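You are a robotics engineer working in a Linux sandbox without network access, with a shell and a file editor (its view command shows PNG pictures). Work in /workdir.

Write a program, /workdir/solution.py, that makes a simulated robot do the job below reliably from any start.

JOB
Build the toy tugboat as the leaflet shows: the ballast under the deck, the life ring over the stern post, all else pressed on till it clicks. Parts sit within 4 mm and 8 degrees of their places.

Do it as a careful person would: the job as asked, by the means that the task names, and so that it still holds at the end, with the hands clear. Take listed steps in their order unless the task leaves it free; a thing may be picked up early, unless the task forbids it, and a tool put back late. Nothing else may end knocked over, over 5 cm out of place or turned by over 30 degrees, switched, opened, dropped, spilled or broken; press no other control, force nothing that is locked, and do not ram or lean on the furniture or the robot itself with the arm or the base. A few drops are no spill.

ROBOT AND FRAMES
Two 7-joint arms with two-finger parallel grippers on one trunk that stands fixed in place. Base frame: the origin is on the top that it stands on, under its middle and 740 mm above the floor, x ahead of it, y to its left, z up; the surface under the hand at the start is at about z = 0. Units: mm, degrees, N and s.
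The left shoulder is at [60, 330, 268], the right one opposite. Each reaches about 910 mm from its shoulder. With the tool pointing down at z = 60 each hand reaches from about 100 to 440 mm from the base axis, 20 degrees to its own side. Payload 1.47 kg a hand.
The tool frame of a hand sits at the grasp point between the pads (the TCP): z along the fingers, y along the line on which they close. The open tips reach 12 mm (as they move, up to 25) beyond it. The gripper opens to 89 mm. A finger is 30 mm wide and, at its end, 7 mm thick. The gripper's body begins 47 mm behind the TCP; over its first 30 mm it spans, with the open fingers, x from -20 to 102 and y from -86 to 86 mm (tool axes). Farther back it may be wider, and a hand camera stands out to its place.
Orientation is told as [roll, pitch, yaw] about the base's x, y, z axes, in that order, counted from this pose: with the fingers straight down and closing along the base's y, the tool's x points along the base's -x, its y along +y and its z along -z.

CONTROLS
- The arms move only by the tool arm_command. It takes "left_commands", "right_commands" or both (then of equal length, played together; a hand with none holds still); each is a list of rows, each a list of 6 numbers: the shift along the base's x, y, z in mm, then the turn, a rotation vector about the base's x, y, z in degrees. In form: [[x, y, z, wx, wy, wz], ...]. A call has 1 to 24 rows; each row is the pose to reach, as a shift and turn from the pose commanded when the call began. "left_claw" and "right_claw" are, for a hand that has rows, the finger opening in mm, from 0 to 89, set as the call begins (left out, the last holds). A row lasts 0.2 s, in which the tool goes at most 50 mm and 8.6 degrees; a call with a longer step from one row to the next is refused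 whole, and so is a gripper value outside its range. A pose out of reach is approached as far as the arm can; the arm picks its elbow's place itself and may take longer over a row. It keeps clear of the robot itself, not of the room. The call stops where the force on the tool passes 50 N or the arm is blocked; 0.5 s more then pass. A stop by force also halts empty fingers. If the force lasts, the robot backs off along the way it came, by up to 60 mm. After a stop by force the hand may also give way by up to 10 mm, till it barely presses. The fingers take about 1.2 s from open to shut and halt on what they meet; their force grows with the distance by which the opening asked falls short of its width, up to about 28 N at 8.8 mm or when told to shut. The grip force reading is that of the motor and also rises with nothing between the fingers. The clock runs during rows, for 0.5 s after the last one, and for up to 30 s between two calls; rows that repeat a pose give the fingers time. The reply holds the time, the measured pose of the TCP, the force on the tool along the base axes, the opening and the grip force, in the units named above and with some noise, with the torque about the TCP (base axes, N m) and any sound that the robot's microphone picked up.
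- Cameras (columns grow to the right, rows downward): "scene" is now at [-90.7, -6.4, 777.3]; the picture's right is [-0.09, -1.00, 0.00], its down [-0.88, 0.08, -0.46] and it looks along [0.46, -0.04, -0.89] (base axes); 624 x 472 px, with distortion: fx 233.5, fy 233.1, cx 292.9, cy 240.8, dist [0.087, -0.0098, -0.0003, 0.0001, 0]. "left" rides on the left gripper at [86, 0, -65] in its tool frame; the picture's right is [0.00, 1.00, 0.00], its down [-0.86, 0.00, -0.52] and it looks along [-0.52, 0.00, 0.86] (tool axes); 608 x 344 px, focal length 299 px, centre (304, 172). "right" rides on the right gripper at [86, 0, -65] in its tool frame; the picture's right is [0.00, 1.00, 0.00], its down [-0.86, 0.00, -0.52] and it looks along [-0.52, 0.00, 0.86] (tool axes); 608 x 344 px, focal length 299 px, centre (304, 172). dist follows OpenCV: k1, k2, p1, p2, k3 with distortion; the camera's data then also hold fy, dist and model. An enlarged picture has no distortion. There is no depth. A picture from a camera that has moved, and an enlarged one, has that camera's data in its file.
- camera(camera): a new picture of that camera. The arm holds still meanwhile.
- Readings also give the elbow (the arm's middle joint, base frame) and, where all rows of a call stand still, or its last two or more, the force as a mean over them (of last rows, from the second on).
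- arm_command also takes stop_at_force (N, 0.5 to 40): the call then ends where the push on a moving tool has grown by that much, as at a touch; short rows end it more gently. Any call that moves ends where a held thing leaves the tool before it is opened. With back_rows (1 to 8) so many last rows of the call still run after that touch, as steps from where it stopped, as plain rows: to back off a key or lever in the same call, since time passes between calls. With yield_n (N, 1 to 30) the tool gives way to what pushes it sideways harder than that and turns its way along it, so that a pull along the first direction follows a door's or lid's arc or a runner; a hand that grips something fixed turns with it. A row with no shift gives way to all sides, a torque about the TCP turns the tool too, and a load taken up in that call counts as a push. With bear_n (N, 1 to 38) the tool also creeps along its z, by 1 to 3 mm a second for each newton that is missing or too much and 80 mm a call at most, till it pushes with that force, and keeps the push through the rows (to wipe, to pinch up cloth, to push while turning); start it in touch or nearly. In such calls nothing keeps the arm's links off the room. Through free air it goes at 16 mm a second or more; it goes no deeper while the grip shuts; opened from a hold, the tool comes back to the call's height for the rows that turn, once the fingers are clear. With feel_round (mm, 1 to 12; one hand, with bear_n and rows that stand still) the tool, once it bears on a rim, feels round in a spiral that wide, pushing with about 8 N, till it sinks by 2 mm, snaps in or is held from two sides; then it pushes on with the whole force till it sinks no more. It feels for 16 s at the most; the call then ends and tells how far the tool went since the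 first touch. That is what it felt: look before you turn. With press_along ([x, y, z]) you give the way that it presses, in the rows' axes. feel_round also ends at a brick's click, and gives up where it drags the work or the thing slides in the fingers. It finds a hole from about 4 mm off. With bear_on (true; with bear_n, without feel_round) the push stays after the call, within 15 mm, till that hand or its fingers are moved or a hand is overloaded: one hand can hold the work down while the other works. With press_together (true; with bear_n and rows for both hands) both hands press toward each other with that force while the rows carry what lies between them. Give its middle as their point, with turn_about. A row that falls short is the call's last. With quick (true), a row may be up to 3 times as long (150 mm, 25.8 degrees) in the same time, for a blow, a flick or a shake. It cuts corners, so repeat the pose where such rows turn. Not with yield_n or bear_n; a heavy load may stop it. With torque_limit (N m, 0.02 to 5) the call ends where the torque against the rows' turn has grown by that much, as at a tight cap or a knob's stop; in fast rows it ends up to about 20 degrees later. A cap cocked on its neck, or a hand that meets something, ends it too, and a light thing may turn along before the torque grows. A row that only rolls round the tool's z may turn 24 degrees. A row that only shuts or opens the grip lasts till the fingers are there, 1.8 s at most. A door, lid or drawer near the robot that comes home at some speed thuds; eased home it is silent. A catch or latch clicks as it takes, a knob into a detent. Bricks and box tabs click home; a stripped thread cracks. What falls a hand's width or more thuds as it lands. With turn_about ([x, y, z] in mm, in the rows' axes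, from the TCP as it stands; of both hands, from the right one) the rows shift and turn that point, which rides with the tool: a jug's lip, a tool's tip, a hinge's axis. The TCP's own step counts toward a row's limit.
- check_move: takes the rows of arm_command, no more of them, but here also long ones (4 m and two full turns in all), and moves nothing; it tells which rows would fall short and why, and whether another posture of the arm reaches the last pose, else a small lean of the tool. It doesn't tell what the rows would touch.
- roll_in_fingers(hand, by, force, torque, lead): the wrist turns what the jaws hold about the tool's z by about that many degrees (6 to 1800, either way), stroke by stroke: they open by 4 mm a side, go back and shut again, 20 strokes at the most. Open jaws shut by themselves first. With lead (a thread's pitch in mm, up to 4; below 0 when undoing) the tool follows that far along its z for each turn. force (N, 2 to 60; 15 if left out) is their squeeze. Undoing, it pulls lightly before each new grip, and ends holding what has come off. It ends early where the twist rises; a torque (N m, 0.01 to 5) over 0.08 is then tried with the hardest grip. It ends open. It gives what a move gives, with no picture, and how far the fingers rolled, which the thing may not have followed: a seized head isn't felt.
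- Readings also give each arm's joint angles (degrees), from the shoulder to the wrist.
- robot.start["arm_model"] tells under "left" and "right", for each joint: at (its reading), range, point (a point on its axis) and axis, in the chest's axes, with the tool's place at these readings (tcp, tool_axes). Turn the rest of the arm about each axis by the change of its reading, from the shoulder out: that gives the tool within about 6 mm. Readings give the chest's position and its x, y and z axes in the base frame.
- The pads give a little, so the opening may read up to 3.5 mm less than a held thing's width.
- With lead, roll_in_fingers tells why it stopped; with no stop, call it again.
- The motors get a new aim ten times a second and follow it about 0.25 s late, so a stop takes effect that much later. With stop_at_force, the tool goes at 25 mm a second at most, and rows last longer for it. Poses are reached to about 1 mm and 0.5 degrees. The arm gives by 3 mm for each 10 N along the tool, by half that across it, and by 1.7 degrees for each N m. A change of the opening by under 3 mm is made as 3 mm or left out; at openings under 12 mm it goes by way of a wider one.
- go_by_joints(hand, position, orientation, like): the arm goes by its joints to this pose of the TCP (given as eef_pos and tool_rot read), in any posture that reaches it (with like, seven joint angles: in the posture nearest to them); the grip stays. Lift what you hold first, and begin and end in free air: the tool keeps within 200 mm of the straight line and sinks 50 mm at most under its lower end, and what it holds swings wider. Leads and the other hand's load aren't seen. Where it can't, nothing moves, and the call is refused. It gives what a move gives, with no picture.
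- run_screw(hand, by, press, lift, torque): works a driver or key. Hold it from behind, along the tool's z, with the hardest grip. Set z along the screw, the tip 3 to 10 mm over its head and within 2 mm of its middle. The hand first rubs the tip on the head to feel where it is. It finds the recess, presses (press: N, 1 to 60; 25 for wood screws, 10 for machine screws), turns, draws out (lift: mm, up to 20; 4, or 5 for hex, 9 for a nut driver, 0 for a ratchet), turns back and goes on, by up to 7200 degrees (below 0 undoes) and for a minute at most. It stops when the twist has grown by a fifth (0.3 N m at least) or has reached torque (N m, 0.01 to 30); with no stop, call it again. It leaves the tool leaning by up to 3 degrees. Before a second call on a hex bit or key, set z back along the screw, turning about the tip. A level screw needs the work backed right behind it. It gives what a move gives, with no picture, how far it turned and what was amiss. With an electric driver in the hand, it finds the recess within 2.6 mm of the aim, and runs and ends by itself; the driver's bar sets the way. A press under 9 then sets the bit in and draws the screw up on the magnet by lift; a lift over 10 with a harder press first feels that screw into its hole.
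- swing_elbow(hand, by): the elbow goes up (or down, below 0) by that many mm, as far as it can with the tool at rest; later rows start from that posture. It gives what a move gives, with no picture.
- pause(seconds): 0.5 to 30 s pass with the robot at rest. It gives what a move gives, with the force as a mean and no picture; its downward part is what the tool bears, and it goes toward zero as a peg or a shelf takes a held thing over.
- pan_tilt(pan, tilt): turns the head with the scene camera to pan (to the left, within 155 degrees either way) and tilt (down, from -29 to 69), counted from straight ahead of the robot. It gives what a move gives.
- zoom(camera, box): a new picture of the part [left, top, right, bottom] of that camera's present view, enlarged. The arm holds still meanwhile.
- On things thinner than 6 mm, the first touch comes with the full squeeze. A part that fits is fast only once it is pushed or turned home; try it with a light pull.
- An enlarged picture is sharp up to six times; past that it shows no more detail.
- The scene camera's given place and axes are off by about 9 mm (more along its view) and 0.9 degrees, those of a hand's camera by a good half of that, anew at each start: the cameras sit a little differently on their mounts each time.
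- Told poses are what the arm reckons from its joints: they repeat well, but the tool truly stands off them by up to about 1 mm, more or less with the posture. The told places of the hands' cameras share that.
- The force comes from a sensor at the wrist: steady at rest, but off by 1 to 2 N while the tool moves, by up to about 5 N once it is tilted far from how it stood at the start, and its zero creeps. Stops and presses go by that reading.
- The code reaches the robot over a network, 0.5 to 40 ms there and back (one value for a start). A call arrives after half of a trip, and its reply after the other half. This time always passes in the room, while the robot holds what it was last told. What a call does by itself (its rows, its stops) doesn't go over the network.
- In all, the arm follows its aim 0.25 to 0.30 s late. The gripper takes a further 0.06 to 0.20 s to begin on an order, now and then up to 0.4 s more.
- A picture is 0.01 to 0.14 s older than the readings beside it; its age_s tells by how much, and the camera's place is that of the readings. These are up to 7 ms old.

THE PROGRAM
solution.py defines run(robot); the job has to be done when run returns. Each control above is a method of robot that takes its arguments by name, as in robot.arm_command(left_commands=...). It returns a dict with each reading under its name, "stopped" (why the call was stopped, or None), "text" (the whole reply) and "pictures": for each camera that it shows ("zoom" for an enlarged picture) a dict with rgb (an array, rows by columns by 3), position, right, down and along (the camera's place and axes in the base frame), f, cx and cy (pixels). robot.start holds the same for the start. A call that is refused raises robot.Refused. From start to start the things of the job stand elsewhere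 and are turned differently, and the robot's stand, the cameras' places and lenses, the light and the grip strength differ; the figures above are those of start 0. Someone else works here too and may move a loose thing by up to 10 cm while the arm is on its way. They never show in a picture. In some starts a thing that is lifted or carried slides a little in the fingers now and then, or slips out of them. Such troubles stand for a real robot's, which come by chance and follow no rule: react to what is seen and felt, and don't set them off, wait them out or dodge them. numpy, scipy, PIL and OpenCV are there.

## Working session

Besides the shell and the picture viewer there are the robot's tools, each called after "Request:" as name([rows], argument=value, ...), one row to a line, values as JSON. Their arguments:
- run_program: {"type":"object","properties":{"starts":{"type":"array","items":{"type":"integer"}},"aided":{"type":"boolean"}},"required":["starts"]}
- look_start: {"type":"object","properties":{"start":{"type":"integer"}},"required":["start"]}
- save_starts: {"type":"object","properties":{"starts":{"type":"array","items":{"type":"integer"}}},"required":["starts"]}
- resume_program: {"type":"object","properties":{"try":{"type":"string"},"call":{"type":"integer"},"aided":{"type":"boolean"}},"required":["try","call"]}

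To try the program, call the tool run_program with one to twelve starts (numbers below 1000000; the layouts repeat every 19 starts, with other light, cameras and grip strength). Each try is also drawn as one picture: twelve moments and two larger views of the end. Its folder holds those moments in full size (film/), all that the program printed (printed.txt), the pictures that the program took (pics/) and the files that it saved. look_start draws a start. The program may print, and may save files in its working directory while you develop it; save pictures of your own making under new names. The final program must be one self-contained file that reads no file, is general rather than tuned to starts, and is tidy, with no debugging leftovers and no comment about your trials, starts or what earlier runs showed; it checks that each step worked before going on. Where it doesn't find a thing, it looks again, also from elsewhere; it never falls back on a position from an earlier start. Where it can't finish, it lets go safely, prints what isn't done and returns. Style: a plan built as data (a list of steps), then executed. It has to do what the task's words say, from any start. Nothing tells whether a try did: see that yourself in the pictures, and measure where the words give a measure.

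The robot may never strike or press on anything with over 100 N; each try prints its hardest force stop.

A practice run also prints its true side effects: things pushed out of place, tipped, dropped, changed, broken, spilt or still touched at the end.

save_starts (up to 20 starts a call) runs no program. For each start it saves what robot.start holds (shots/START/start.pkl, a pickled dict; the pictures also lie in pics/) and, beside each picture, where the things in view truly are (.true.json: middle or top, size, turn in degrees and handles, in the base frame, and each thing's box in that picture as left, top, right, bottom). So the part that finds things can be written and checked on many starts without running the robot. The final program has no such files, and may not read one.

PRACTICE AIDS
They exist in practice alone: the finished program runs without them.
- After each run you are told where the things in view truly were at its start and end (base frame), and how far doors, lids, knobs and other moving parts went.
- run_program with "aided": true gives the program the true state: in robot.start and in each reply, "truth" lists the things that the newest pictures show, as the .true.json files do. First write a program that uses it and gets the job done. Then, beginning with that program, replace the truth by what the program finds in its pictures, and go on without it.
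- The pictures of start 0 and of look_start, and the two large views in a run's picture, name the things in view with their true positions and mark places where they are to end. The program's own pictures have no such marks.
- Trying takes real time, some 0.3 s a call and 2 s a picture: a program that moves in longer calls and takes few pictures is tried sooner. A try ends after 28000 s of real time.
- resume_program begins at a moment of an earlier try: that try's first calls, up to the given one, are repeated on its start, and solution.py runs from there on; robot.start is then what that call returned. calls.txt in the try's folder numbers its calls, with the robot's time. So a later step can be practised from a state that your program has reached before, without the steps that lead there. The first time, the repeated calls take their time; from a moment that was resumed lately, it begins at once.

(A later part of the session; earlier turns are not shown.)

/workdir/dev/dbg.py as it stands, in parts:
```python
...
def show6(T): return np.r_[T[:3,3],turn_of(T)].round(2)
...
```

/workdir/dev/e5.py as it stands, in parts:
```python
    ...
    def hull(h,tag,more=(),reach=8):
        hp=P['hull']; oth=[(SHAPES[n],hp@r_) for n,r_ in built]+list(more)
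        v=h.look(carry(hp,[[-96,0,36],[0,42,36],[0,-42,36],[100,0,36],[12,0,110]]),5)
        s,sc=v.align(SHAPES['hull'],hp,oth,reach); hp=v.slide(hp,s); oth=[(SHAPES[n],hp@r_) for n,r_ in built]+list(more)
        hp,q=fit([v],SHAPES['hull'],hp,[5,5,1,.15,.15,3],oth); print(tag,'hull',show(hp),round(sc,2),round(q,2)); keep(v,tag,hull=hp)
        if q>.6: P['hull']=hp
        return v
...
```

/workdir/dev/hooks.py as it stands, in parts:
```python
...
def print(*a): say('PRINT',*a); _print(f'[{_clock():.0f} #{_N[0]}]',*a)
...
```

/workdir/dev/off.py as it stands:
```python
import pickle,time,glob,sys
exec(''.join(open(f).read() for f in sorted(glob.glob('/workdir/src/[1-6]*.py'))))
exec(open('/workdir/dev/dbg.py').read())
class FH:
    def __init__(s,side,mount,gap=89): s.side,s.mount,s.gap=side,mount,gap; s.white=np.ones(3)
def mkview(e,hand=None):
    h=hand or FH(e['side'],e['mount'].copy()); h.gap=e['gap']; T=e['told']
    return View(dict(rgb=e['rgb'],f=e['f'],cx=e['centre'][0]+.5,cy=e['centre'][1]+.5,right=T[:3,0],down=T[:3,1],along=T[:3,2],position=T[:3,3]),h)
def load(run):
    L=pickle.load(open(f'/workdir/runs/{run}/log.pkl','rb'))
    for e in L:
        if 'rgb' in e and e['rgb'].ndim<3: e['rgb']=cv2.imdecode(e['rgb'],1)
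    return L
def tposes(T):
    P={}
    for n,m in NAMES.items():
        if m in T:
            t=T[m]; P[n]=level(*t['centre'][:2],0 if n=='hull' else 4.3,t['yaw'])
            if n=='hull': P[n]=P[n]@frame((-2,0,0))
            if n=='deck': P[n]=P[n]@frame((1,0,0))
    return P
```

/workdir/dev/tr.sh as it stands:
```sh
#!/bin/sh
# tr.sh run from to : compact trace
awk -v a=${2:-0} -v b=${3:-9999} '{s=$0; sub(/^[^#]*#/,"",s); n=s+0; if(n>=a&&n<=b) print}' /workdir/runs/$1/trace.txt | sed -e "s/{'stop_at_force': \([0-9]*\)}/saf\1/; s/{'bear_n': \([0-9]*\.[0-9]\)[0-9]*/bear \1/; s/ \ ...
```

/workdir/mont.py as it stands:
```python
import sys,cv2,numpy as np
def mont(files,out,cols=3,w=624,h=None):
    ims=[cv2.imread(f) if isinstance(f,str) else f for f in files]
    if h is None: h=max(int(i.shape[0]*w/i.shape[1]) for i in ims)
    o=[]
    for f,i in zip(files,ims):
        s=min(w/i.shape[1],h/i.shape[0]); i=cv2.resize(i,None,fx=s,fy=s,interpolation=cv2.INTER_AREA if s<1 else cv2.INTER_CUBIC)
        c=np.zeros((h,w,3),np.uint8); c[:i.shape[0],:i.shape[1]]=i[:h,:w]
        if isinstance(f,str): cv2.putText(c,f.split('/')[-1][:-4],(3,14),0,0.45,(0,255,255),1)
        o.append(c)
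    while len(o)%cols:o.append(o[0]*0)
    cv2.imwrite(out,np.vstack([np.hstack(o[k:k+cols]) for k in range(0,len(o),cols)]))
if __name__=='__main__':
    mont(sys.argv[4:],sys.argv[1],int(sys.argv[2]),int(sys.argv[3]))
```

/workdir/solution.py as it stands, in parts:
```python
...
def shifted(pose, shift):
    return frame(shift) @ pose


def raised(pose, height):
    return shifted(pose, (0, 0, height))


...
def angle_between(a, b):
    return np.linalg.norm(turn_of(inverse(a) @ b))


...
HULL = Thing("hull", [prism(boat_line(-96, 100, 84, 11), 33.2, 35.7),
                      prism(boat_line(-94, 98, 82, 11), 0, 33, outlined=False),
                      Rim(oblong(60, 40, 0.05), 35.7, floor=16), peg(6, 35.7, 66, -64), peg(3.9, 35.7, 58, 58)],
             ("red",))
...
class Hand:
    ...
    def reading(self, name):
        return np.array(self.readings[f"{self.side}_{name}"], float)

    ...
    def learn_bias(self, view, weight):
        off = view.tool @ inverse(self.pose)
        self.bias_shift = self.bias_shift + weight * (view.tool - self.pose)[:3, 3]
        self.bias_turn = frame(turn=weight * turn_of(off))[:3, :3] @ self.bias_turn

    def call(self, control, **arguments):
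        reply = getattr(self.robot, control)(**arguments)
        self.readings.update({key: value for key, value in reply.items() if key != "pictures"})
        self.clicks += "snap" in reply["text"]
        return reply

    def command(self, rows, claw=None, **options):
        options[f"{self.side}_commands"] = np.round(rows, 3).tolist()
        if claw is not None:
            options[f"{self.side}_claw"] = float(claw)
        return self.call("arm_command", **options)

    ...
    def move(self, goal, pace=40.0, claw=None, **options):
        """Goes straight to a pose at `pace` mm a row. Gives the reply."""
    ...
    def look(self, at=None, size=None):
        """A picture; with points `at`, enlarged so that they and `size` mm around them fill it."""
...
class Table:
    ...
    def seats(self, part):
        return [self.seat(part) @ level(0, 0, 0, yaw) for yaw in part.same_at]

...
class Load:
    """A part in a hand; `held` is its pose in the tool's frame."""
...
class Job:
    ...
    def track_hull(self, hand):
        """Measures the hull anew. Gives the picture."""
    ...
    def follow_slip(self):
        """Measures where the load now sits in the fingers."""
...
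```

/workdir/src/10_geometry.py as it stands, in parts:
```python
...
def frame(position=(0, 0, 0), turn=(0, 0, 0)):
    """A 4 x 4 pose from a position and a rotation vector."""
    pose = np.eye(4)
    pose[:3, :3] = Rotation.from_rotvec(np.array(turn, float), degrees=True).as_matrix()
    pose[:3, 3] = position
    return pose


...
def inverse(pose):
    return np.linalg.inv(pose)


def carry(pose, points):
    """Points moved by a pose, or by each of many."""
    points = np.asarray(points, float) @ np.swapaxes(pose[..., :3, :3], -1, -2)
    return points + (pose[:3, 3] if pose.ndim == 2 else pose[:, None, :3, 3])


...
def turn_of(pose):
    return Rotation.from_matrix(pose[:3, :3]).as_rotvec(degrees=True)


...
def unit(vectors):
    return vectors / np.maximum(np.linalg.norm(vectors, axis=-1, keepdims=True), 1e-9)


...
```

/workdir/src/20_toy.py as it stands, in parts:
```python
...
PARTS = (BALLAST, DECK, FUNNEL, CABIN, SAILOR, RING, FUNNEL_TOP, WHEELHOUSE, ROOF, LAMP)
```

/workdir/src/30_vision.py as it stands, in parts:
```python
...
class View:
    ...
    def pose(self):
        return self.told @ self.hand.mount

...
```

```bash
cd /workdir && W=260 dev/tr.sh 014_start0 50 92; echo; dev/tr.sh 014_start16 56 237 | grep -v " at \|saf5\|bear 1\.\|bear 2\."
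```

```text
[77.8 #51] at left [411 -71 177 -103 0 0.] [24 -11 46 134 10 54 -111.]
[85.0 #55] at left [412 -67 178 103 -0 -0.] [-14 -34 74 132 37 64 74.]
[85.0 #56] calibrate left [209.58 -56.62 -0.04 -84.9 0.06] 0.98 [-1.77 0.93 -0.65 -0.18 0.55 0.19] ([209, -58, 33], -85, 0)
[85.0 #58] == ballast left [154 -26 43 26 28 0.] w 14 top 178.0
[92.3 #60] at left [153 -26 103 27 28 0.] [-9 -32 26 165 19 74 1.]
[92.3 #62] locate ballast [194.7 264.35 2.88 97.31 0] [0.98, 0.98, 0.44, 0.47, 0.6, 0.45] ([194, 264, 13], -83, 0)
[97.3 #64] left saf5 [196.4 264.5 41.7] F [0 -0.1 0] gap 23.6
[101.2 #68] PRINT Setback: the fingers didn't close on the ballast as they should.
[101.2 #70] == ballast left [151 -26 42 33 28 0.] w 14 top 108.0
[103.7 #73] at left [151 -26 102 34 28 0.] [-10 -33 24 166 20 74 4.]
[103.7 #75] locate ballast [221.26 249.04 3.09 99.77 0] [0.13, 0.99, 0.55, 0.7, 0.63, 0.22] ([220, 249, 13], -81, 0)
[103.7 #75] PRINT Setback: the ballast needs another grasp.
[111.1 #78] at left [380 80 350 -0 0 -0.] [-45 -22 -28 116 -10 84 9.]
[111.1 #80] == ballast right [601 74 38 -65 0 0.] w 14 top 350.0
[122.0 #83] at right [602 74 99 -65 -0 0.] [40 42 45 92 -33 60 84.]
[122.0 #85] locate ballast [219.34 247.51 2.25 99.16 0] [0.98, 0.98, 0.41, 0.38, 0.4, 0.26] ([220, 249, 13], -81, 0)
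[126.9 #87] right saf5 [218.9 247.8 37.2] F [0.6 -0.3 0.3] gap 23.6
[128.2 #89] held ballast 0.98 gap 13.9
[128.2 #90] cannot right 10 right: row 1 (row 1: the arm would meet the other arm; short by 4.0 mm and 0.0 degrees; another posture of the arm rea
[128.2 #91] cannot right 10 right: row 1 (row 1: the arm would meet the other arm; short by 4.0 mm and 0.0 degrees; another posture of the arm rea
[128.2 #92] cannot right 10 right: row 1 (row 1: the arm would meet the other arm; short by 4.0 mm and 0.0 degrees; another posture of the arm rea

[88.3 #57] calibrate left [192.34 75.38 -0.11 -108.85 0.11] 0.97 [0.48 5.61 -12.47 -0.35 0 0.28] ([192, 73, 33], -108, 0)
[88.3 #59] == ballast left [178 30 43 -30 28 0.] w 14 top 178.0
[95.5 #63] locate ballast [213.41 417.72 3.41 79.37 0] [0.97, 0.97, 0.49, 0.3, 0.41, 0.24] ([214, 417, 13], -100, 0)
[101.9 #67] held ballast 0.93 gap 14.0
[109.6 #71] insert [286 -62.8 54.7 -121.4 28 0.2] [69 -34 10 170 -33 41 -82.]
[109.6 #72] hull [191.93 75.75 -0.13 -108.77 0] 0.99 ([192, 73, 33], -108, 0)
[109.6 #73] slip ballast [0.01 0.29 -0.04 -0.34 0.13 -0.3] 0.94
[114.4 #76] left saf8 stop [189.8 75.2 54.1] F [0 -0.1 -0.2] gap 14.0
[117.0 #79] hull [191.78 74.03 -0.04 -108.59 0] 0.99 ([192, 71, 33], -108, 0)
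[117.0 #79] seat ballast [-0.92 -0.32 -0.61 0.11 -0.03 -0.24] 0.77 ([193, 74, 25], 72, 0)
[117.0 #81] == deck left [224 6 27 -106 0 0.] w 54 top 107.0
[121.4 #85] locate deck [280.29 339.63 4.09 -100.46 0] [0.96, 0.46, 0.26] ([281, 340, 15], -100, 0)
[128.0 #89] held deck 0.98 gap 53.9
[131.7 #92] insert [279.6 -61 59 -47.5 -0.1 -0.1] [61 -27 -0 164 0 43 -48.]
[132.8 #94] hull [192.47 73.42 -0.88 -108.59 0] 1.0 ([192, 71, 33], -108, 0)
[132.8 #95] slip deck [0.02 0.03 -0.1 -0.07 0.05 0.06] 0.96
[138.2 #98] left saf8 stop [196.2 85 64.4] F [0.2 -0.5 0.3] gap 53.9
[139.3 #99] PRINT Setback: the deck didn't go onto its seat.
[140.3 #101] insert [280.4 -60.9 58.2 -47.6 -0.1 0] [60 -27 1 164 0 44 -48.]
[141.5 #103] hull [191.99 75.08 -0.4 -108.9 0] 0.99 ([192, 72, 33], -109, 0)
[141.5 #104] slip deck [-0.14 -0.18 -4.05 -0.09 1.37 -0.24] 0.96
[147.8 #107] left saf8 stop [196.3 85.8 63.9] F [-0.5 -0.1 1] gap 53.9
[149.1 #108] left bear 19.4} [197 84.9 63.2] F [-2.2 5.3 18.9] gap 53.9
[150.4 #109] left bear 27.4} [197.9 83.2 62.7] F [-2 4 26.3] gap 53.9 ['heard: snap']
[153.9 #113] hull [191.54 73.46 0.33 -109.16 0] 0.82 ([192, 72, 33], -109, 0)
[153.9 #113] seat deck [-0.18 0.02 -0.03 -0.14 0.08 0] 0.98 ([193, 74, 47], -109, 0)
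[153.9 #115] == funnel left [465 -71 55 -4 0 0.] w 24 top 115.0
[157.1 #118] locate funnel [210.48 -105.12 4.23 0 0] [1, 1, 0.63, 0.38, 0.44] ([211, -105, 29], -93, 0)
[162.9 #122] held funnel 0.96 gap 24.1
[166.2 #125] insert [268.7 -57.9 96.5 -6 0.1 0] [54 -34 4 163 3 51 -8.]
[166.2 #126] hull [191.64 74.24 -0.27 -109.25 0] 0.98 ([192, 72, 33], -109, 0)
[166.2 #127] slip funnel [0 0.14 -0.13 0.19 0.06 0] 0.93
[169.9 #130] left saf8 stop [203.4 102.9 105.8] F [-0.1 0 -0.4] gap 24.1
[170.9 #131] PRINT Setback: the funnel didn't go onto its seat.
[172.6 #134] insert [268.1 -57.8 96.1 -6.2 -0.1 0] [54 -35 4 164 3 50 -9.]
[172.6 #135] hull [191.85 74.25 -0.19 -109.04 0] 0.98 ([192, 72, 33], -109, 0)
[172.6 #136] slip funnel [-0.19 0.45 -0.04 0.72 0.29 0] 0.96
[176.7 #139] left saf8 stop [202.4 103.6 97.1] F [0.4 -0.4 0.8] gap 24.1
[178.1 #140] left bear 19.7} [204.4 100.9 96.7] F [-2.4 4.3 20.8] gap 24.1
[179.4 #141] left bear 27.7} [204.6 100.3 95.7] F [-2.8 5.2 26.8] gap 24.1 ['heard: snap']
[183.3 #145] hull [192.35 73.6 -0.34 -109.09 0] 0.98 ([192, 71, 33], -109, 0)
[183.3 #145] seat funnel [0.16 0.16 0.95 -0.52 0.27 0.57] 0.97 ([203, 103, 70], -82, 0)
[183.3 #147] == cabin left [503 -62 38 -28 0 0.] w 42 top 145.0
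[187.0 #151] locate cabin [292.35 -108.5 3.37 86.78 0] [0.99, 0.46, 0.46, 0.99, 0.28, 0.42] ([293, -109, 20], -93, 0)
[193.0 #155] held cabin 0.98 gap 42.0
[196.4 #158] insert [296.6 -64.3 78.4 -44.1 -0 -0.1] [58 -28 6 158 4 50 -48.]
[196.4 #159] hull [192.31 73.68 1.09 -109.09 0] 0.99 ([192, 71, 33], -109, 0)
[196.4 #160] slip cabin [0.54 -0.04 -0.37 0.02 -0.47 0.02] 0.97
[200.8 #163] left saf8 stop [188 62.5 79.3] F [0.2 -0.2 0.9] gap 42.0
[202.1 #164] left bear 19.6} [189.2 60.1 78] F [-1.6 4.2 18.7] gap 42.0 ['heard: snap']
[205.5 #168] hull [192.21 73.21 0.14 -108.89 0] 1.0 ([192, 71, 33], -109, 0)
[205.5 #168] seat cabin [-0.14 0.04 -0.72 -0.1 0.19 0.01] 1.0 ([189, 61, 61], -109, 0)
[213.1 #172] cannot right 10 right: row 9, 10 (row 9: the arm would meet the other arm; short by 41.0 mm and 0.0 degrees; no clear posture reaches 
[213.1 #173] cannot right 10 right: row 9, 10 (row 9: the arm would meet the other arm; short by 28.0 mm and 2.0 degrees; no clear posture reaches 
[213.1 #174] cannot right 10 right: row 9, 10 (row 9: the arm would meet the other arm; short by 26.0 mm and 2.0 degrees; no clear posture reaches 
[213.1 #175] cannot right 10 right: row 9, 10 (row 9: the arm would meet the other arm; short by 81.0 mm and 4.0 degrees; no clear posture reaches 
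[213.1 #176] cannot right 10 right: row 9, 10 (row 9: the arm would meet the other arm; short by 9.0 mm and 1.0 degrees; no clear posture reaches t
[213.1 #177] cannot right 10 right: row 10 (row 10: the arm would meet the other arm; short by 97.0 mm and 0.0 degrees; no clear posture reaches th
[213.1 #178] cannot right 10 right: row 9, 10 (row 9: the arm would meet the other arm; short by 48.0 mm and 1.0 degrees; no clear posture reaches 
[213.1 #179] cannot right 10 right: row 9, 10 (row 9: the arm would meet the other arm; short by 12.0 mm and 1.0 degrees; no clear posture reaches 
[213.1 #180] cannot right 10 right: row 9, 10 (row 9: the arm would meet the other arm; short by 12.0 mm and 1.0 degrees; no clear posture reaches 
[213.1 #181] cannot right 10 right: row 8, 9, 10 (row 8: the arm would meet the robot's body; short by 102.0 mm and 5.0 degrees; no clear posture r
[213.1 #182] cannot right 10 right: row 9, 10 (row 9: the arm would meet the other arm; short by 12.0 mm and 0.0 degrees; no clear posture reaches 
[213.1 #183] cannot right 10 right: row 9, 10 (row 9: the arm would meet the other arm; short by 12.0 mm and 0.0 degrees; no clear posture reaches 
[213.1 #184] cannot right 10 right: row 5, 6, 7, 8, 9, 10 (row 5: the arm would meet the robot's body; short by 116.0 mm and 35.0 degrees; no clear
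[213.1 #185] cannot right 10 right: row 9, 10 (row 9: the arm would meet the other arm; short by 12.0 mm and 0.0 degrees; no clear posture reaches 
[213.1 #186] cannot right 10 right: row 9, 10 (row 9: the arm would meet the other arm; short by 14.0 mm and 0.0 degrees; no clear posture reaches 
[213.1 #187] cannot right 10 right: row 5, 6, 7, 8, 9, 10 (row 5: the arm would meet the robot's body; short by 133.0 mm and 69.0 degrees; no clear
[213.1 #188] cannot right 10 right: row 9, 10 (row 9: the arm would meet the other arm; short by 40.0 mm and 5.0 degrees; no clear posture reaches 
[213.1 #189] cannot right 10 right: row 9, 10 (row 9: the arm would meet the other arm; short by 38.0 mm and 5.0 degrees; no clear posture reaches 
[213.1 #190] cannot right 10 right: row 4, 5, 6, 7, 8, 9, 10 (row 4: the arm would meet the robot's body; short by 40.0 mm and 12.0 degrees; anothe
[213.1 #192] cannot right 20 right: row 12, 13, 14, 15, 16, 17, 18, 19, 20 (row 12: the arm would meet the other arm; short by 10.0 mm and 5.0 degr
[213.1 #193] cannot right 20 right: row 12, 13, 14, 15, 16, 17, 18, 19, 20 (row 12: the arm would meet the other arm; short by 94.0 mm and 13.0 deg
[213.1 #194] cannot right 20 right: row 12, 13, 14, 15, 16, 17, 18, 19, 20 (row 12: the arm would meet the other arm; short by 19.0 mm and 4.0 degr
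[213.1 #196] cannot left 20 left: row 20 (row 20: the arm would meet the robot's body; short by 67.0 mm and 0.0 degrees; another posture of the ar
[213.1 #197] cannot left 20 left: row 20 (row 20: the arm would meet the robot's body; short by 66.0 mm and 0.0 degrees; another posture of the ar
[213.1 #198] cannot left 20 left: row 20 (row 20: the arm would meet the robot's body; short by 54.0 mm and 0.0 degrees; another posture of the ar
[213.1 #199] cannot right 10 right: row 10 (row 10: the arm would meet the robot's body; short by 87.0 mm and 0.0 degrees; no clear posture reaches
[213.1 #200] cannot right 10 right: row 10 (row 10: the arm would meet the other arm; short by 96.0 mm and 0.0 degrees; no clear posture reaches th
[213.1 #201] cannot right 10 right: row 10 (row 10: the arm would meet the other arm; short by 93.0 mm and 0.0 degrees; no clear posture reaches th
[213.1 #202] cannot right 10 right: row 10 (row 10: the arm would meet the other arm; short by 43.0 mm and 0.0 degrees; another posture of the arm 
[213.1 #204] == sailor right [628 78 35 -63 7 0.] w 18 top 350.0
[222.9 #209] locate sailor [190.8 281.86 3.09 -0 0] [0.94, 0.94, 0.49, 0.46] ([190, 283, 22], -100, 0)
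[230.1 #213] held sailor 0.95 gap 17.5
[234.2 #216] insert [369 71.8 76.6 -1 7.1 -0] [-69 8 142 138 -6 56 6.]
[234.2 #217] hull [192.56 72.27 -0.01 -107.68 0] 0.99 ([192, 71, 33], -109, 0)
[234.2 #218] slip sailor [-0.14 -0.05 -0.17 0.04 -0.15 -0] 0.97
[238.4 #221] right saf8 stop [176.2 19.8 86.8] F [-0.1 -0.6 -0.2] gap 17.5
[239.4 #222] PRINT Setback: the sailor didn't go onto its seat.
[241.2 #225] insert [368.5 71.5 76.7 0.5 7.3 -0] [-65 10 138 138 -8 56 6.]
[241.2 #226] hull [192.42 72.86 0.19 -107.69 0] 1.0 ([192, 71, 33], -109, 0)
[241.2 #227] slip sailor [-0.04 -0.04 0.81 0.07 0.18 -0.01] 0.71
[245.5 #230] right saf8 stop [176.2 20.4 84.8] F [0.3 -0.7 -0.2] gap 17.5
[262.6 #231] right bear 7.9, 'feel_round': 3} [174 19.5 76.8] F [-0.2 -2.7 4.9] gap 17.5 ['the right tool went since the first touch: [-2.4, -1.6, -7.7]']
[264.0 #232] right bear 19.9} [174.7 21.4 73.7] F [-0.6 -6 21.2] gap 17.5 ['heard: snap']
[268.0 #236] hull [182.7 73.57 0.54 -101.79 0] 0.42 ([183, 74, 33], -101, 0)
[268.0 #236] PRINT Setback: the hull isn't where it was.
```

```bash
cd /workdir && dev/tr.sh 014_start12 56 224 | grep -v " at \|saf5\|bear 1\.\|bear 2\.\|held"; python3 mont.py /tmp/m.png 2 800 runs/014_start12/{223_hull,210_*,208_*}.jpg runs/014_start16/236_hull.jpg runs/014_start0/0{64,65,66,67,68}*.jpg 2>&1 | tail -1; ls runs/014_start0/*.jpg runs/014_start12/2*.jpg | xargs -n1 basename | tr '\n' ' '
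```

```text
[82.2 #57] == ballast left [580 15 39 -60 0 0.] w 14 top 178.0
[90.1 #60] locate ballast [621.01 475.71 2.61 45.59 0] [0.98, 0.98, 0.28, 0.29, 0.42, 0.27] ([621, 477, 13], -134, 0)
[100.3 #67] insert [321.1 -18.8 50.5 -9.4 0 -0.3] [7 -19 12 156 6 44 -14.]
[100.3 #68] hull [363.64 225.18 -0.34 62.64 0] 1.0 ([363, 228, 33], 63, 0)
[100.3 #69] slip ballast [0.1 0.16 0.01 -0.29 -0.02 -0.87] 0.96
[105.4 #72] left saf8 stop [364.8 225.3 49.3] F [-0.4 -0.2 0.5] gap 13.9
[107.7 #75] hull [364.69 224.87 -0.43 62.75 0] 1.0 ([365, 228, 33], 63, 0)
[107.7 #75] seat ballast [0.66 0.78 -1.53 0.23 -0.25 0.08] 0.97 ([364, 226, 25], -117, 0)
[107.7 #77] == deck left [584 5 28 -140 0 0.] w 54 top 103.0
[112.6 #81] locate deck [633.06 373.53 4.4 -134.5 0] [0.97, 0.97, 0.27] ([633, 375, 15], -134, 0)
[127.3 #89] insert [320.3 -21.2 59.9 84.1 0.1 -0.1] [8 -18 13 156 7 42 79.]
[128.3 #91] hull [365.08 224.96 -0.84 62.88 0] 0.98 ([365, 228, 33], 63, 0)
[128.3 #92] slip deck [-0.05 -0.11 -0.04 0.09 0.35 -0.06] 0.97
[134.2 #95] left saf8 stop [359.7 213.6 61.2] F [-0.1 -0.2 0.8] gap 54.0
[135.5 #96] left bear 19.9} [360.3 213.1 60.6] F [-5.8 1.9 20.3] gap 54.0
[136.9 #97] left bear 27.9} [360.8 213.3 59.7] F [-8.7 0.4 27.4] gap 54.0 ['heard: snap']
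[140.5 #101] hull [364.88 224.91 -0.09 62.99 0] 0.75 ([364, 227, 33], 63, 0)
[140.5 #101] seat deck [0.22 -0.02 0.38 0.05 0.11 -0.04] 0.99 ([363, 225, 47], 63, 0)
[140.5 #103] == funnel left [315 -63 55 3 0 0.] w 24 top 115.0
[145.9 #106] locate funnel [207.03 51.33 3.83 -0 0] [0.98, 0.98, 0.39, 0.42, 0.37] ([206, 52, 29], -133, 0)
[155.1 #113] insert [319.8 -24.6 96.7 -2.8 0.1 -0.1] [27 -22 -3 154 -1 48 -2.]
[155.1 #114] hull [364.49 224.59 -0.2 63.02 0] 0.99 ([364, 227, 33], 63, 0)
[155.1 #115] slip funnel [0.01 0.22 -0.05 0.39 0 -0] 0.93
[158.8 #118] left saf8 stop [350.9 196.5 105.8] F [-0.1 -0.3 0.2] gap 24.0
[159.8 #119] PRINT Setback: the funnel didn't go onto its seat.
[161.6 #122] insert [319.5 -24.7 96.6 -2.7 -0.2 -0.3] [27 -22 -3 155 -1 47 -2.]
[161.6 #123] hull [364.39 224.65 -0.5 62.71 0] 1.0 ([364, 227, 33], 63, 0)
[161.6 #124] slip funnel [-0.44 0.84 -0.12 1.25 0.64 -0.01] 0.96
[165.3 #127] left saf8 stop [349.8 196.6 105.6] F [-0.3 -0.3 -0.1] gap 24.0
[168.2 #128] left bear 7.9, 'feel_round': 3} stop [349.5 197.3 97.3] F [-0.3 -0.3 1.5] gap 24.0 ['the left tool went since the first touch: [-1.2, 0.9, -8.3]', 'stopped in row 4 (left hand): it sank and bears a
[169.6 #129] left bear 19.9} [352.1 195.9 96.4] F [-5.8 1.6 19.5] gap 24.0
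[170.9 #130] left bear 27.9} [352.9 195.1 95.5] F [-8.6 3.2 28.8] gap 24.0 ['heard: snap']
[174.4 #134] hull [365.46 224.93 -0.51 62.59 0] 0.95 ([366, 228, 33], 63, 0)
[174.4 #134] seat funnel [-0.03 -0.05 -0.38 -0.12 -0.3 0.12] 0.98 ([350, 197, 70], -101, 0)
[174.4 #136] == cabin left [392 -58 38 -77 0 0.] w 42 top 145.0
[180.3 #140] locate cabin [266.39 -4.53 3.73 46.57 0] [1, 0.46, 1, 0.41, 0.25, 0.41] ([266, -4, 20], -133, 0)
[195.5 #148] insert [324.6 -16.7 78.8 79.3 -0.1 0.1] [9 -22 8 152 3 50 77.]
[195.5 #149] hull [365.73 225.01 0.85 62.49 0] 1.0 ([366, 228, 33], 63, 0)
[195.5 #150] slip cabin [0.65 0.01 -0.46 -0.15 -0.77 0] 0.98
[199.8 #153] left saf8 stop [371.6 236.9 80.1] F [0.2 -0.3 1.4] gap 42.0
[201.1 #154] left bear 20.1} [374.1 236.2 79.5] F [-5.2 0.8 19.9] gap 42.0
[202.5 #155] left bear 28.1} [374.3 235.9 78.6] F [-7.9 1.2 27.6] gap 42.0 ['heard: snap']
[206.5 #159] hull [366.17 226.03 -0.03 62.37 0] 0.99 ([366, 228, 33], 63, 0)
[206.5 #159] seat cabin [0.13 -0.1 -0.59 0.28 0.21 0.1] 0.95 ([371, 237, 61], 63, 0)
[206.5 #159] PRINT Setback: no hand can take the sailor where it lies.
[246.3 #194] == sailor left [470 6 33 -6 0 0.] w 18 top 350.0
[252.4 #198] locate sailor [525.78 377.27 3.2 0 0] [0.98, 0.98, 0.5, 0.45] ([525, 378, 22], -134, 0)
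[261.9 #205] insert [336.6 -8.8 74.7 71.3 -0.1 0.1] [23 -19 -14 151 -6 48 76.]
[261.9 #206] hull [366.24 225.9 0.65 62.28 0] 0.98 ([366, 228, 33], 63, 0)
[261.9 #207] slip sailor [-0.33 0.03 -0.28 -0.06 0.09 0] 0.98
[265.9 #210] left saf8 stop [393.3 277.6 84.2] F [-0.2 -0.5 0.4] gap 18.0
[266.9 #211] PRINT Setback: the sailor didn't go onto its seat.
[268.8 #214] insert [337 -8.8 75.6 71.2 -0.1 0.1] [22 -19 -13 151 -6 48 76.]
[268.8 #215] hull [366.07 226.3 0.6 62.63 0] 0.98 ([366, 229, 33], 63, 0)
[268.8 #216] slip sailor [-0.44 -0.04 0.29 -0.1 0.47 0] 0.71
[273.1 #219] left saf8 stop [393.3 279.1 83] F [-0.1 -0.4 0.5] gap 17.5
[285.8 #220] left bear 8.3, 'feel_round': 3} stop [391.2 279.9 72.3] F [-0.1 -0.8 1.8] gap 17.5 ['the left tool went since the first touch: [-2.9, 1.6, -5.7]', 'heard: snap', 'stopped in row 4 (left hand): it s
[287.9 #223] hull [362.64 232.21 1 59.84 0] 0.73 ([362, 233, 33], 59, 0)
[287.9 #223] PRINT Setback: the hull isn't where it was.
AttributeError: 'NoneType' object has no attribute 'shape'
062_locate_ballast.jpg 075_locate_ballast.jpg 085_locate_ballast.jpg 089_held_ballast.jpg 202_held_sailor.jpg 206_hull.jpg 207_slip_sailor.jpg 215_hull.jpg 216_slip_sailor.jpg 223_hull.jpg 
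```

```bash
cd /workdir && cat > dev/a1.py <<'E'
exec(open('/workdir/dev/off.py').read())
import re
PN={p.name:p for p in PARTS}
for run in sys.argv[1:]:
    L=load(run); T=open(f'/workdir/runs/{run}/trace.txt').read().split('\n')
    for k,e in enumerate(L):
        if not e['tag'].startswith('slip'): continue
        part=PN[e['tag'][5:]]; v=mkview(e); pose=e['things'][0][1]; hull=L[k-1]['things'][0][1]
        seat=hull@frame(part.seat)
        line=next(l for l in T if "'stop_at_force': 8" in l and int(l.split('#')[1].split(']')[0])>e['n'])
        at=np.array(re.findall(r'stop \[(.*?)\]',line)[0].split(),float)
        pred=at+(pose[:3,3]-v.tool[:3,3])
        err=pred-seat[:3,3]
        rad=unit((at-[60,330 if e['side']=='left' else -330,0])*[1,1,0])
        print(run,part.name.ljust(11),'exec err tool xy',(v.tool[:3,:2].T@(err*[1,1,0])).round(2),'radial %.2f'%(err@rad),'height %.1f'%err[2],'held',carry(inverse(v.tool),pose[:3,3]).round(2),'lean',turn_of(inverse(seat)@pose)[:2].round(2),'hull z %.2f'%hull[2,3])
E
python3 dev/a1.py 014_start1 014_start12 014_start16; python3 mont.py /tmp/m.png 2 800 runs/014_start12/{202_held_sailor,206_hull,207_slip_sailor,216_slip_sailor,223_hull}.jpg runs/014_start0/062*.jpg
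```

```text
014_start1 ballast     exec err tool xy [ 0.54 -0.36] radial 0.40 height -1.0 held [-0.7   0.01 35.35] lean [ 0.02 -0.33] hull z -0.19
014_start1 ballast     exec err tool xy [-0.44  0.76] radial -0.23 height -0.7 held [16.26 -0.38 38.46] lean [ 0.   -0.38] hull z -0.14
014_start1 deck        exec err tool xy [ 0.25 -0.39] radial 0.44 height 1.0 held [11.58 -0.14 22.3 ] lean [-0.11  0.49] hull z 0.24
014_start1 funnel      exec err tool xy [-0.22  0.  ] radial -0.22 height 1.3 held [-0.2   0.09 51.5 ] lean [0.02 0.05] hull z -0.09
014_start1 cabin       exec err tool xy [-0.82 -0.66] radial 0.36 height 0.0 held [-0.44  0.   36.85] lean [-1.74 -0.55] hull z 0.75
014_start1 sailor      exec err tool xy [-0.   -0.42] radial 0.38 height -1.7 held [-1.26 -0.01 29.98] lean [-0.12 -0.24] hull z 0.21
014_start1 life ring   exec err tool xy [-0.8  -0.83] radial 0.47 height 0.3 held [ 0.47 -0.09 26.27] lean [0.2 0.3] hull z 0.13
014_start1 funnel top  exec err tool xy [ 0.61 -0.33] radial 0.63 height 4.7 held [ 0.16 -0.06 26.51] lean [0.31 0.44] hull z -0.25
014_start1 funnel top  exec err tool xy [ 0.04 -0.3 ] radial 0.06 height 2.1 held [ 0.21 -0.02 25.92] lean [0.34 0.67] hull z -0.22
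014_start1 wheelhouse  exec err tool xy [-1.15 -1.31] radial 0.90 height 2.0 held [-0.47  0.1  33.25] lean [ 1.44 -0.47] hull z 1.06
014_start1 roof        exec err tool xy [ 0.09 -0.12] radial 0.15 height -0.0 held [ 0.03 -0.   26.1 ] lean [-0.41  0.26] hull z 1.11
014_start1 lamp        exec err tool xy [-0.14  0.77] radial -0.10 height 3.1 held [-1.13  0.04 28.83] lean [-0.34  0.03] hull z -0.13
014_start12 ballast     exec err tool xy [ 0.8  -0.16] radial 0.81 height -0.9 held [-0.17  0.4  34.53] lean [-0.32 -0.11] hull z -0.34
014_start12 deck        exec err tool xy [-0.37  0.87] radial 0.83 height 1.6 held [12.28  0.49 24.16] lean [0.09 0.44] hull z -0.84
014_start12 funnel      exec err tool xy [ 0.29 -0.5 ] radial 0.31 height 9.2 held [-0.43  0.28 51.85] lean [ 0.21 -0.26] hull z -0.20
014_start12 funnel      exec err tool xy [-1.44  0.22] radial -1.45 height 9.1 held [-1.39  0.25 51.96] lean [1.54 0.4 ] hull z -0.50
014_start12 cabin       exec err tool xy [0.01 0.08] radial 0.09 height -0.5 held [-1.62  0.48 34.74] lean [ 0.46 -0.33] hull z 0.85
014_start12 sailor      exec err tool xy [-0.61  0.55] radial 0.32 height 8.6 held [-0.92  0.68 29.96] lean [-0.06  0.22] hull z 0.65
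014_start12 sailor      exec err tool xy [0.15 0.57] radial 0.59 height 7.7 held [-1.36  0.72 29.67] lean [-0.12  0.41] hull z 0.60
014_start16 ballast     exec err tool xy [ 0.27 -1.  ] radial 0.69 height -0.6 held [16.53 -0.21 35.21] lean [-0.59  0.15] hull z -0.13
014_start16 deck        exec err tool xy [-0.13 -0.16] radial 0.03 height 6.2 held [12.   -0.36 22.92] lean [-0.04  0.05] hull z -0.88
014_start16 deck        exec err tool xy [ 0.27 -1.  ] radial 0.92 height 1.1 held [11.85 -0.17 26.96] lean [0.07 1.61] hull z -0.40
014_start16 funnel      exec err tool xy [ 0.33 -0.84] radial 0.41 height 9.7 held [-1.42 -0.35 51.35] lean [0.19 0.32] hull z -0.27
014_start16 funnel      exec err tool xy [-0.69 -0.11] radial -0.68 height 0.9 held [-1.91 -0.29 51.39] lean [0.17 0.55] hull z -0.19
014_start16 cabin       exec err tool xy [0.01 0.17] radial -0.11 height -0.9 held [-0.16 -0.41 34.09] lean [-0.28 -0.3 ] hull z 1.09
014_start16 sailor      exec err tool xy [-0.02 -0.63] radial -0.01 height 10.2 held [ 1.09 -0.88 31.79] lean [-0.32  0.07] hull z -0.01
014_start16 sailor      exec err tool xy [ 0.06 -0.38] radial 0.06 height 8.8 held [ 0.94 -0.85 30.99] lean [-0.38  0.15] hull z 0.19
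```

View /tmp/m.png

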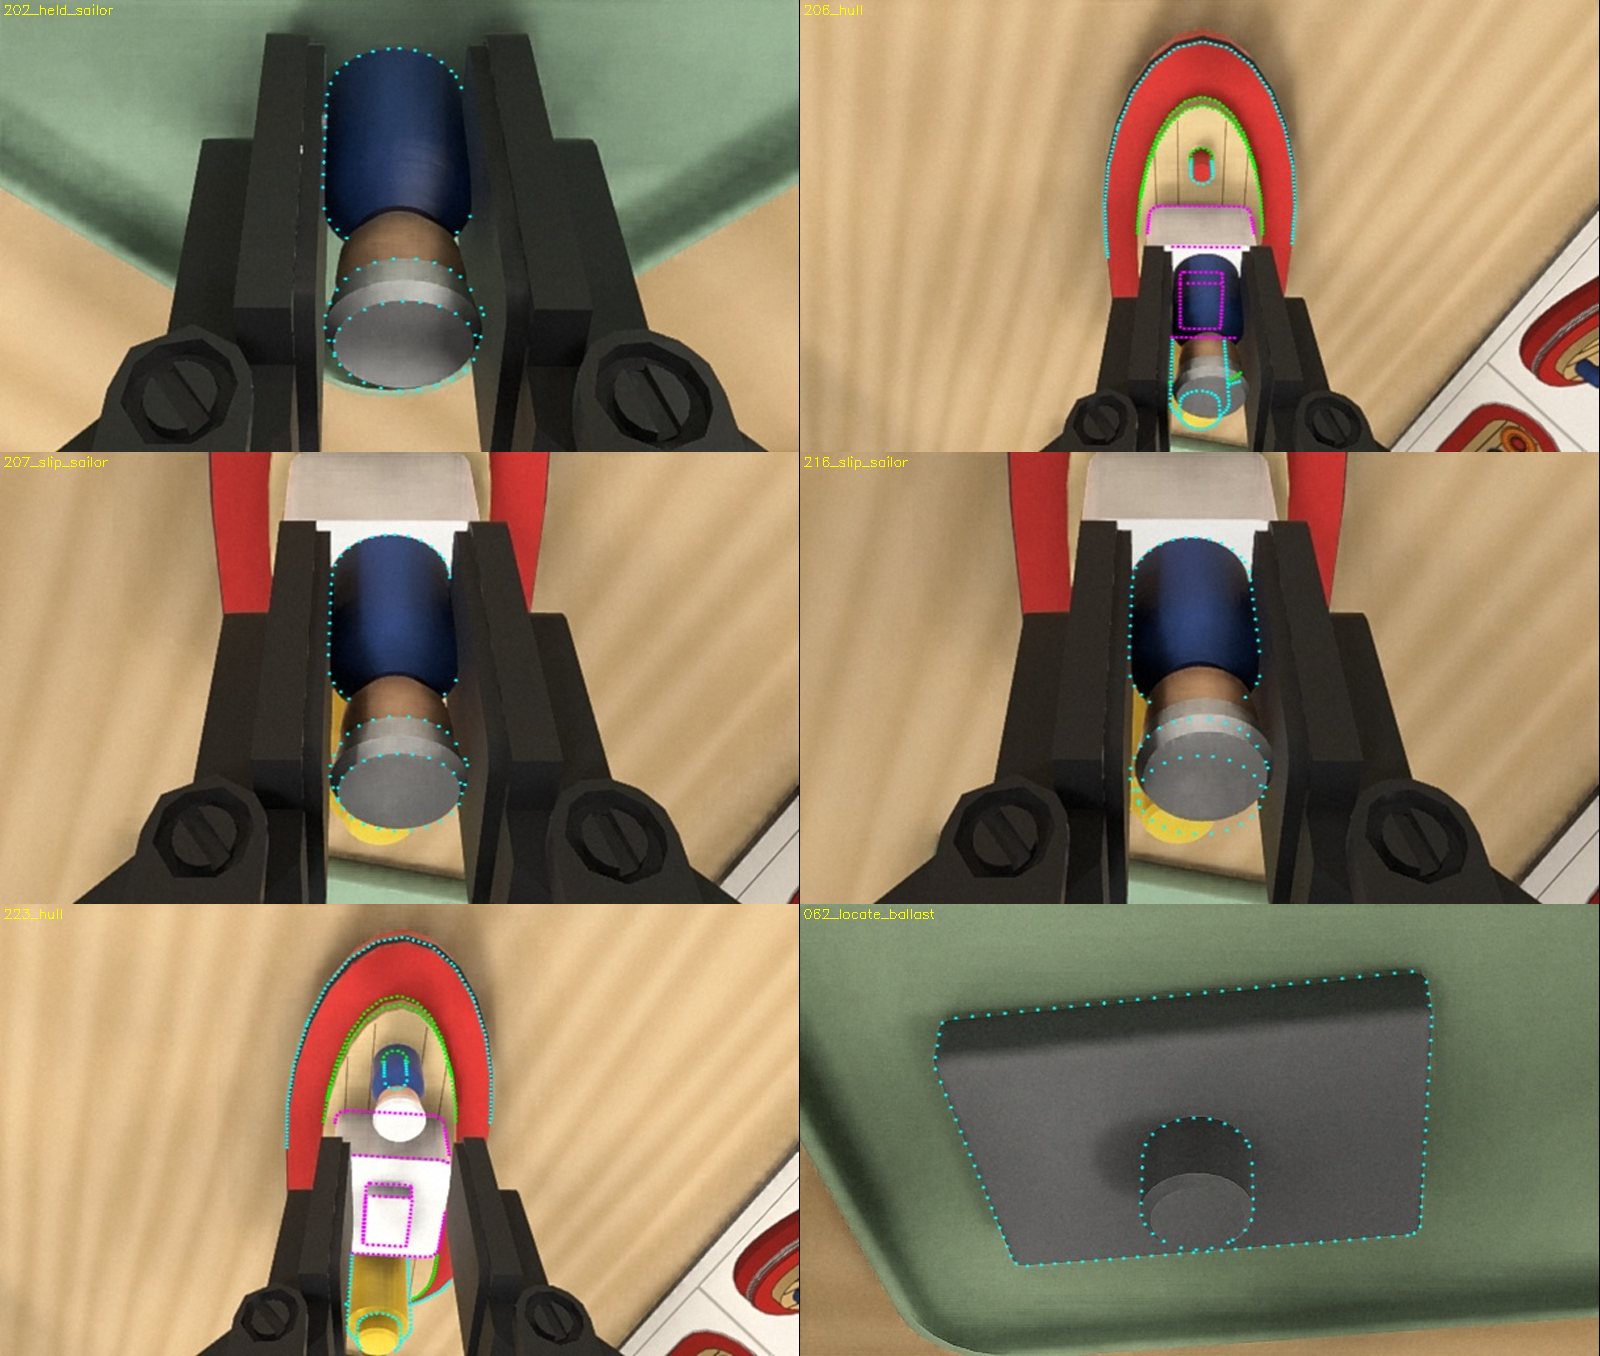

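```bash
cd /workdir && ls shots | tr '\n' ' '; cat > dev/mkexp.py <<'E'
# mkexp.py run call script : solution.py = library + state rebuilt from a log + script
exec(open('/workdir/dev/off.py').read())
import base64,zlib
run_,n,script=sys.argv[1],int(sys.argv[2]),sys.argv[3]
L=[e for e in load(run_) if e.get('n',0)<=n]; st=pickle.load(open(f"/workdir/shots/{int(run_.split('start')[1])}/start.pkl",'rb'))
for p in st['pictures'].values(): p['rgb']=np.zeros_like(p['rgb'])
e=L[-1]; v=mkview(e); S=dict(start=st,side=e['side'],mount=e['mount'],hull=L[-2]['things'][0][1],mounted=[t[0] for t in L[-2]['things'][1:]],part=e['things'][0][0],held=inverse(v.tool)@e['things'][0][1])
src=''.join(open(f).read() for f in sorted(glob.glob('/workdir/src/[1-6]*.py')))+open('/workdir/dev/dbg.py').read()
src+=f"\nimport base64,zlib\nS=_pk.loads(zlib.decompress(base64.b64decode({base64.b64encode(zlib.compress(pickle.dumps(S)))!r})))\n"
src+='''
class _R:
    def __init__(s,r): s.r=r; s.start=S['start']; s.Refused=r.Refused
    def __getattr__(s,k): return getattr(s.r,k)
def setup(robot):
    job=Job(_R(robot)); hand=next(h for h in job.hands if h.side==S['side']); hand.mount=S['mount']; hand.call('pause',seconds=.5)
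    for _ in range(3): hand.learn_bias(hand.look(),1.)
    PN={p.name:p for p in PARTS}; job.table.places[HULL]=S['hull']; job.table.mounted=[PN[m] for m in S['mounted']]
    job.load=Load(hand,PN[S['part']],hand.gap,S['held']); return job,hand
'''
open('/workdir/solution.py','w').write(src+open(script).read())
E
cat > dev/x1.py <<'E'
def run(robot):
    job,hand=setup(robot); load=job.load; part=load.part
    goal=job.table.seat(part)@inverse(load.held); here=hand.pose
    goal=min((s@inverse(load.held) for s in job.table.seats(part)),key=lambda g:angle_between(g,here))
    X,Y=goal[:3,0],goal[:3,1]
    def err(g): d=hand.pose[:3,3]-g[:3,3]; return np.array([d@X,d@Y,d[2]]).round(2)
    def ft(): f=hand.force; t=hand.reading('torque'); return np.array([f@X,f@Y,f[2]]).round(1),np.array([t@X,t@Y,t[2]]).round(3)
    print('reply',hand.call('pause',seconds=.5)['text'])
    for dx,dy in [(x,0) for x in (0,-.5,-1,-1.5,-2,-2.5,-3,-3.5,.5,1,1.5,2)]+[(-1,y) for y in (-2,-1.5,-1,-.5,.5,1,1.5,2)]:
        g=shifted(goal,dx*X+dy*Y); top=raised(g,part.entry+2); E=[]
        for k in range(4):
            hand.move(top,pace=10); E.append(err(top))
            if np.abs(E[-1][:2]).max()<.15: break
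        f0=ft()
        r=hand.command([[0,0,-.5*(k+1),0,0,0] for k in range(16)],stop_at_force=3)
        print((dx,dy),'pos',*E,'| stop' if r['stopped'] else '| free',err(goal),*ft(),end=' ')
        if r['stopped']:
            hand.command([[0,0,-.5*min(k+1,3),0,0,0] for k in range(6)]); print('| +1.5',err(goal),*ft(),end='')
        print(' idle',*f0)
        hand.command([[0,0,(part.entry+2-err(goal)[2])*(k+1)/3,0,0,0] for k in range(3)])
    hand.move(here); h0=job.table.places[HULL]; job.track_hull(hand); print(show6(inverse(h0)@job.table.places[HULL])); h=load.held; job.follow_slip(); print(show6(inverse(h)@load.held))
E
python3 dev/mkexp.py 014_start12 115 dev/x1.py && python3 -c "import solution"
```

```text
0 1 10 11 12 13 14 15 16 17 18 2 3 4 5 6 7 8 9 
```

Request:
resume_program(try="014_start12", call=115)

```text
start 12: the program ran to its end; ended at 316 s after 137 calls; force stops 0; side effects: tug funnel is still touched; picture: runs/015_start12/film.png
truly, at the start (base frame, mm): tugboat hull middle [363.0, 228.0, 33.0], turned 63.0 degrees; ballast block middle [621.0, 477.0, 13.0], turned -134.0 degrees; life ring middle [567.0, 421.0, 9.0], turned -134.0 degrees; tugboat deck middle [633.0, 375.0, 15.0], turned -134.0 degrees; tugboat cabin middle [266.0, -4.0, 20.0], turned -133.0 degrees; wheelhouse middle [215.0, -58.0, 19.0], turned -133.0 degrees; wheelhouse roof middle [166.0, -110.0, 13.0], turned -133.0 degrees; roof lamp middle [108.0, -53.0, 15.0], turned -133.0 degrees; tugboat funnel middle [206.0, 52.0, 29.0], turned -133.0 degrees; funnel top middle [157.0, 0.0, 11.0], turned -133.0 degrees; toy sailor middle [525.0, 378.0, 22.0], turned -134.0 degrees; tugboat leaflet middle [590.0, 42.0, 133.0], turned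 -133.0 degrees; deck tray middle [605.0, 401.0, 6.0], turned -134.0 degrees; cabin tray middle [188.0, -29.0, 6.0], turned -133.0 degrees
truly, at the end (base frame, mm): tugboat hull middle [363.0, 229.0, 33.0], turned 61.0 degrees; life ring middle [567.0, 421.0, 9.0], turned -134.0 degrees; tugboat deck middle [361.0, 226.0, 47.0], turned 61.0 degrees; tugboat cabin middle [266.0, -4.0, 20.0], turned -133.0 degrees; wheelhouse middle [215.0, -58.0, 19.0], turned -133.0 degrees; wheelhouse roof middle [166.0, -110.0, 13.0], turned -133.0 degrees; roof lamp middle [108.0, -53.0, 15.0], turned -133.0 degrees; tugboat funnel middle [350.0, 198.0, 112.0], turned -101.0 degrees; funnel top middle [157.0, 0.0, 11.0], turned -133.0 degrees; toy sailor middle [525.0, 378.0, 22.0], turned -134.0 degrees; tugboat leaflet middle [590.0, 42.0, 133.0], turned -133.0 degrees; cabin tray middle [188.0, -29.0, 6.0], turned -133.0 degrees; deck tray middle [605.0, 401.0, 6.0], turned -134.0 degrees
 0.3  -0.74 -0.62] | stop [ 2.12 -0.58 11.59] [-0.1  0.5  0.7] [ 0.09 -0.01  0.  ] | +1.5 [ 2.34 -0.59 11.49] [-0.5  0.5  2.6] [ 0.05 -0.07  0.01] idle [-0.   0.4  0.1] [ 0.05  0.02 -0.01]
(2, 0) pos [ 0.03 -0.73  0.48] [ 0.4   0.64 -0.72] [-0.59 -0.19  0.18] [-0.    0.29  0.28] | stop [ 2.09  0.22 11.69] [0.3 0.5 0.3] [ 0.07 -0.04  0.  ] | +1.5 [ 2.22  0.27 11.69] [-0.8  0.4  2.8] [ 0.06 -0.03  0.  ] idle [ 0.1  0.2 -0.2] [ 0.03 -0.01 -0.01]
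(-1, -2) pos [ 0.29  0.54 -0.5 ] [-0.35 -0.25  0.5 ] [0.29 0.32 0.3 ] [-0.53 -0.39 -0.8 ] | stop [-0.81 -2.33 11.49] [0.3 0.3 0.8] [ 0.04 -0.04  0.  ] | +1.5 [-0.68 -2.29 11.49] [-0.6  0.4  3. ] [ 0.04 -0.08  0.  ] idle [0.3 0.1 0.1] [ 0.01 -0.05 -0.01]
(-1, -1.5) pos [-0.34 -0.09 -0.3 ] [-0.11 -0.08  0.9 ] | stop [-0.4  -1.76 11.49] [-0.1  0.4  0.6] [ 0.05 -0.01 -0.01] | +1.5 [-0.04 -1.72 11.49] [-0.3  0.4  3. ] [ 0.03 -0.07  0.  ] idle [0.2 0.1 0.2] [ 0.   -0.04 -0.01]
(-1, -1) pos [-0.15 -0.01 -0.4 ] [-0.11 -0.14 -0.4 ] | stop [-1.02 -1.21 11.49] [-0.2  0.2  0.7] [0.04 0.   0.  ] | +1.5 [-0.8  -1.21 11.39] [-0.6  0.8  2.8] [ 0.09 -0.04  0.  ] idle [0.4 1.2 0.1] [ 0.17 -0.06  0.  ]
(-1, -0.5) pos [0.09 0.84 0.59] [ 0.15 -0.78 -0.81] [-0.54  0.26  0.39] [-0.23 -0.01  0.59] | stop [-0.78 -0.32 11.59] [0.1 0.3 0.8] [ 0.06 -0.01  0.  ] | +1.5 [-0.7  -0.36 11.59] [-0.7  0.4  3.2] [ 0.05 -0.08  0.  ] idle [-0.1  0.4  0.4] [0.06 0.01 0.  ]
(-1, 0.5) pos [ 0.24  0.77 -0.51] [-0.23 -1.01  0.49] [ 0.01  0.32 -0.51] [-0.39  0.42  0.39] | stop [-0.77  0.57 11.39] [-0.2  0.5  1. ] [ 0.07 -0.01  0.  ] | +1.5 [-0.6   0.48 11.39] [-1.1  0.6  3. ] [ 0.07 -0.02  0.01] idle [-0.   0.6  0.4] [ 0.08  0.   -0.01]
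(-1, 1) pos [-0.52  0.1  -0.11] [-0.66  0.06 -0.31] [0.95 0.13 0.49] [ 0.05 -0.75  0.49] | stop [-0.91  0.53 11.69] [0.1 0.5 0.9] [ 0.07 -0.    0.01] | +1.5 [-0.77  0.58 11.69] [-0.8  0.7  3.1] [ 0.08 -0.06  0.01] idle [-0.1  0.5  0.4] [0.07 0.01 0.  ]
(-1, 1.5) pos [-0.02  0.35 -0.42] [-0.38 -0.13  0.68] [ 0.73  0.07 -0.82] [-0.92  0.15  0.48] | stop [-1.43  1.48 11.49] [-0.1  0.3  0.9] [0.04 0.03 0.01] | +1.5 [-1.3   1.52 11.39] [-1.2  0.2  3.3] [ 0.02 -0.02  0.01] idle [0.1 0.2 0.3] [ 0.03 -0.01 -0.01]
(-1, 2) pos [-0.19  0.17  0.38] [ 0.78 -0.78  0.28] [-0.02  0.3  -0.62] [0.12 0.35 0.38] | stop [-0.75  2.14 11.59] [-0.2  0.2  0.8] [0.04 0.03 0.  ] | +1.5 [-0.53  2.14 11.59] [-0.6  0.1  2.9] [ 0.01 -0.04  0.01] idle [-0.2  0.3  0.2] [0.04 0.02 0.  ]
[ 0.34  1.83  0.06  0.    0.   -1.9 ]
[-0.12  0.17  0.05  0.3   0.17 -0.  ]
```

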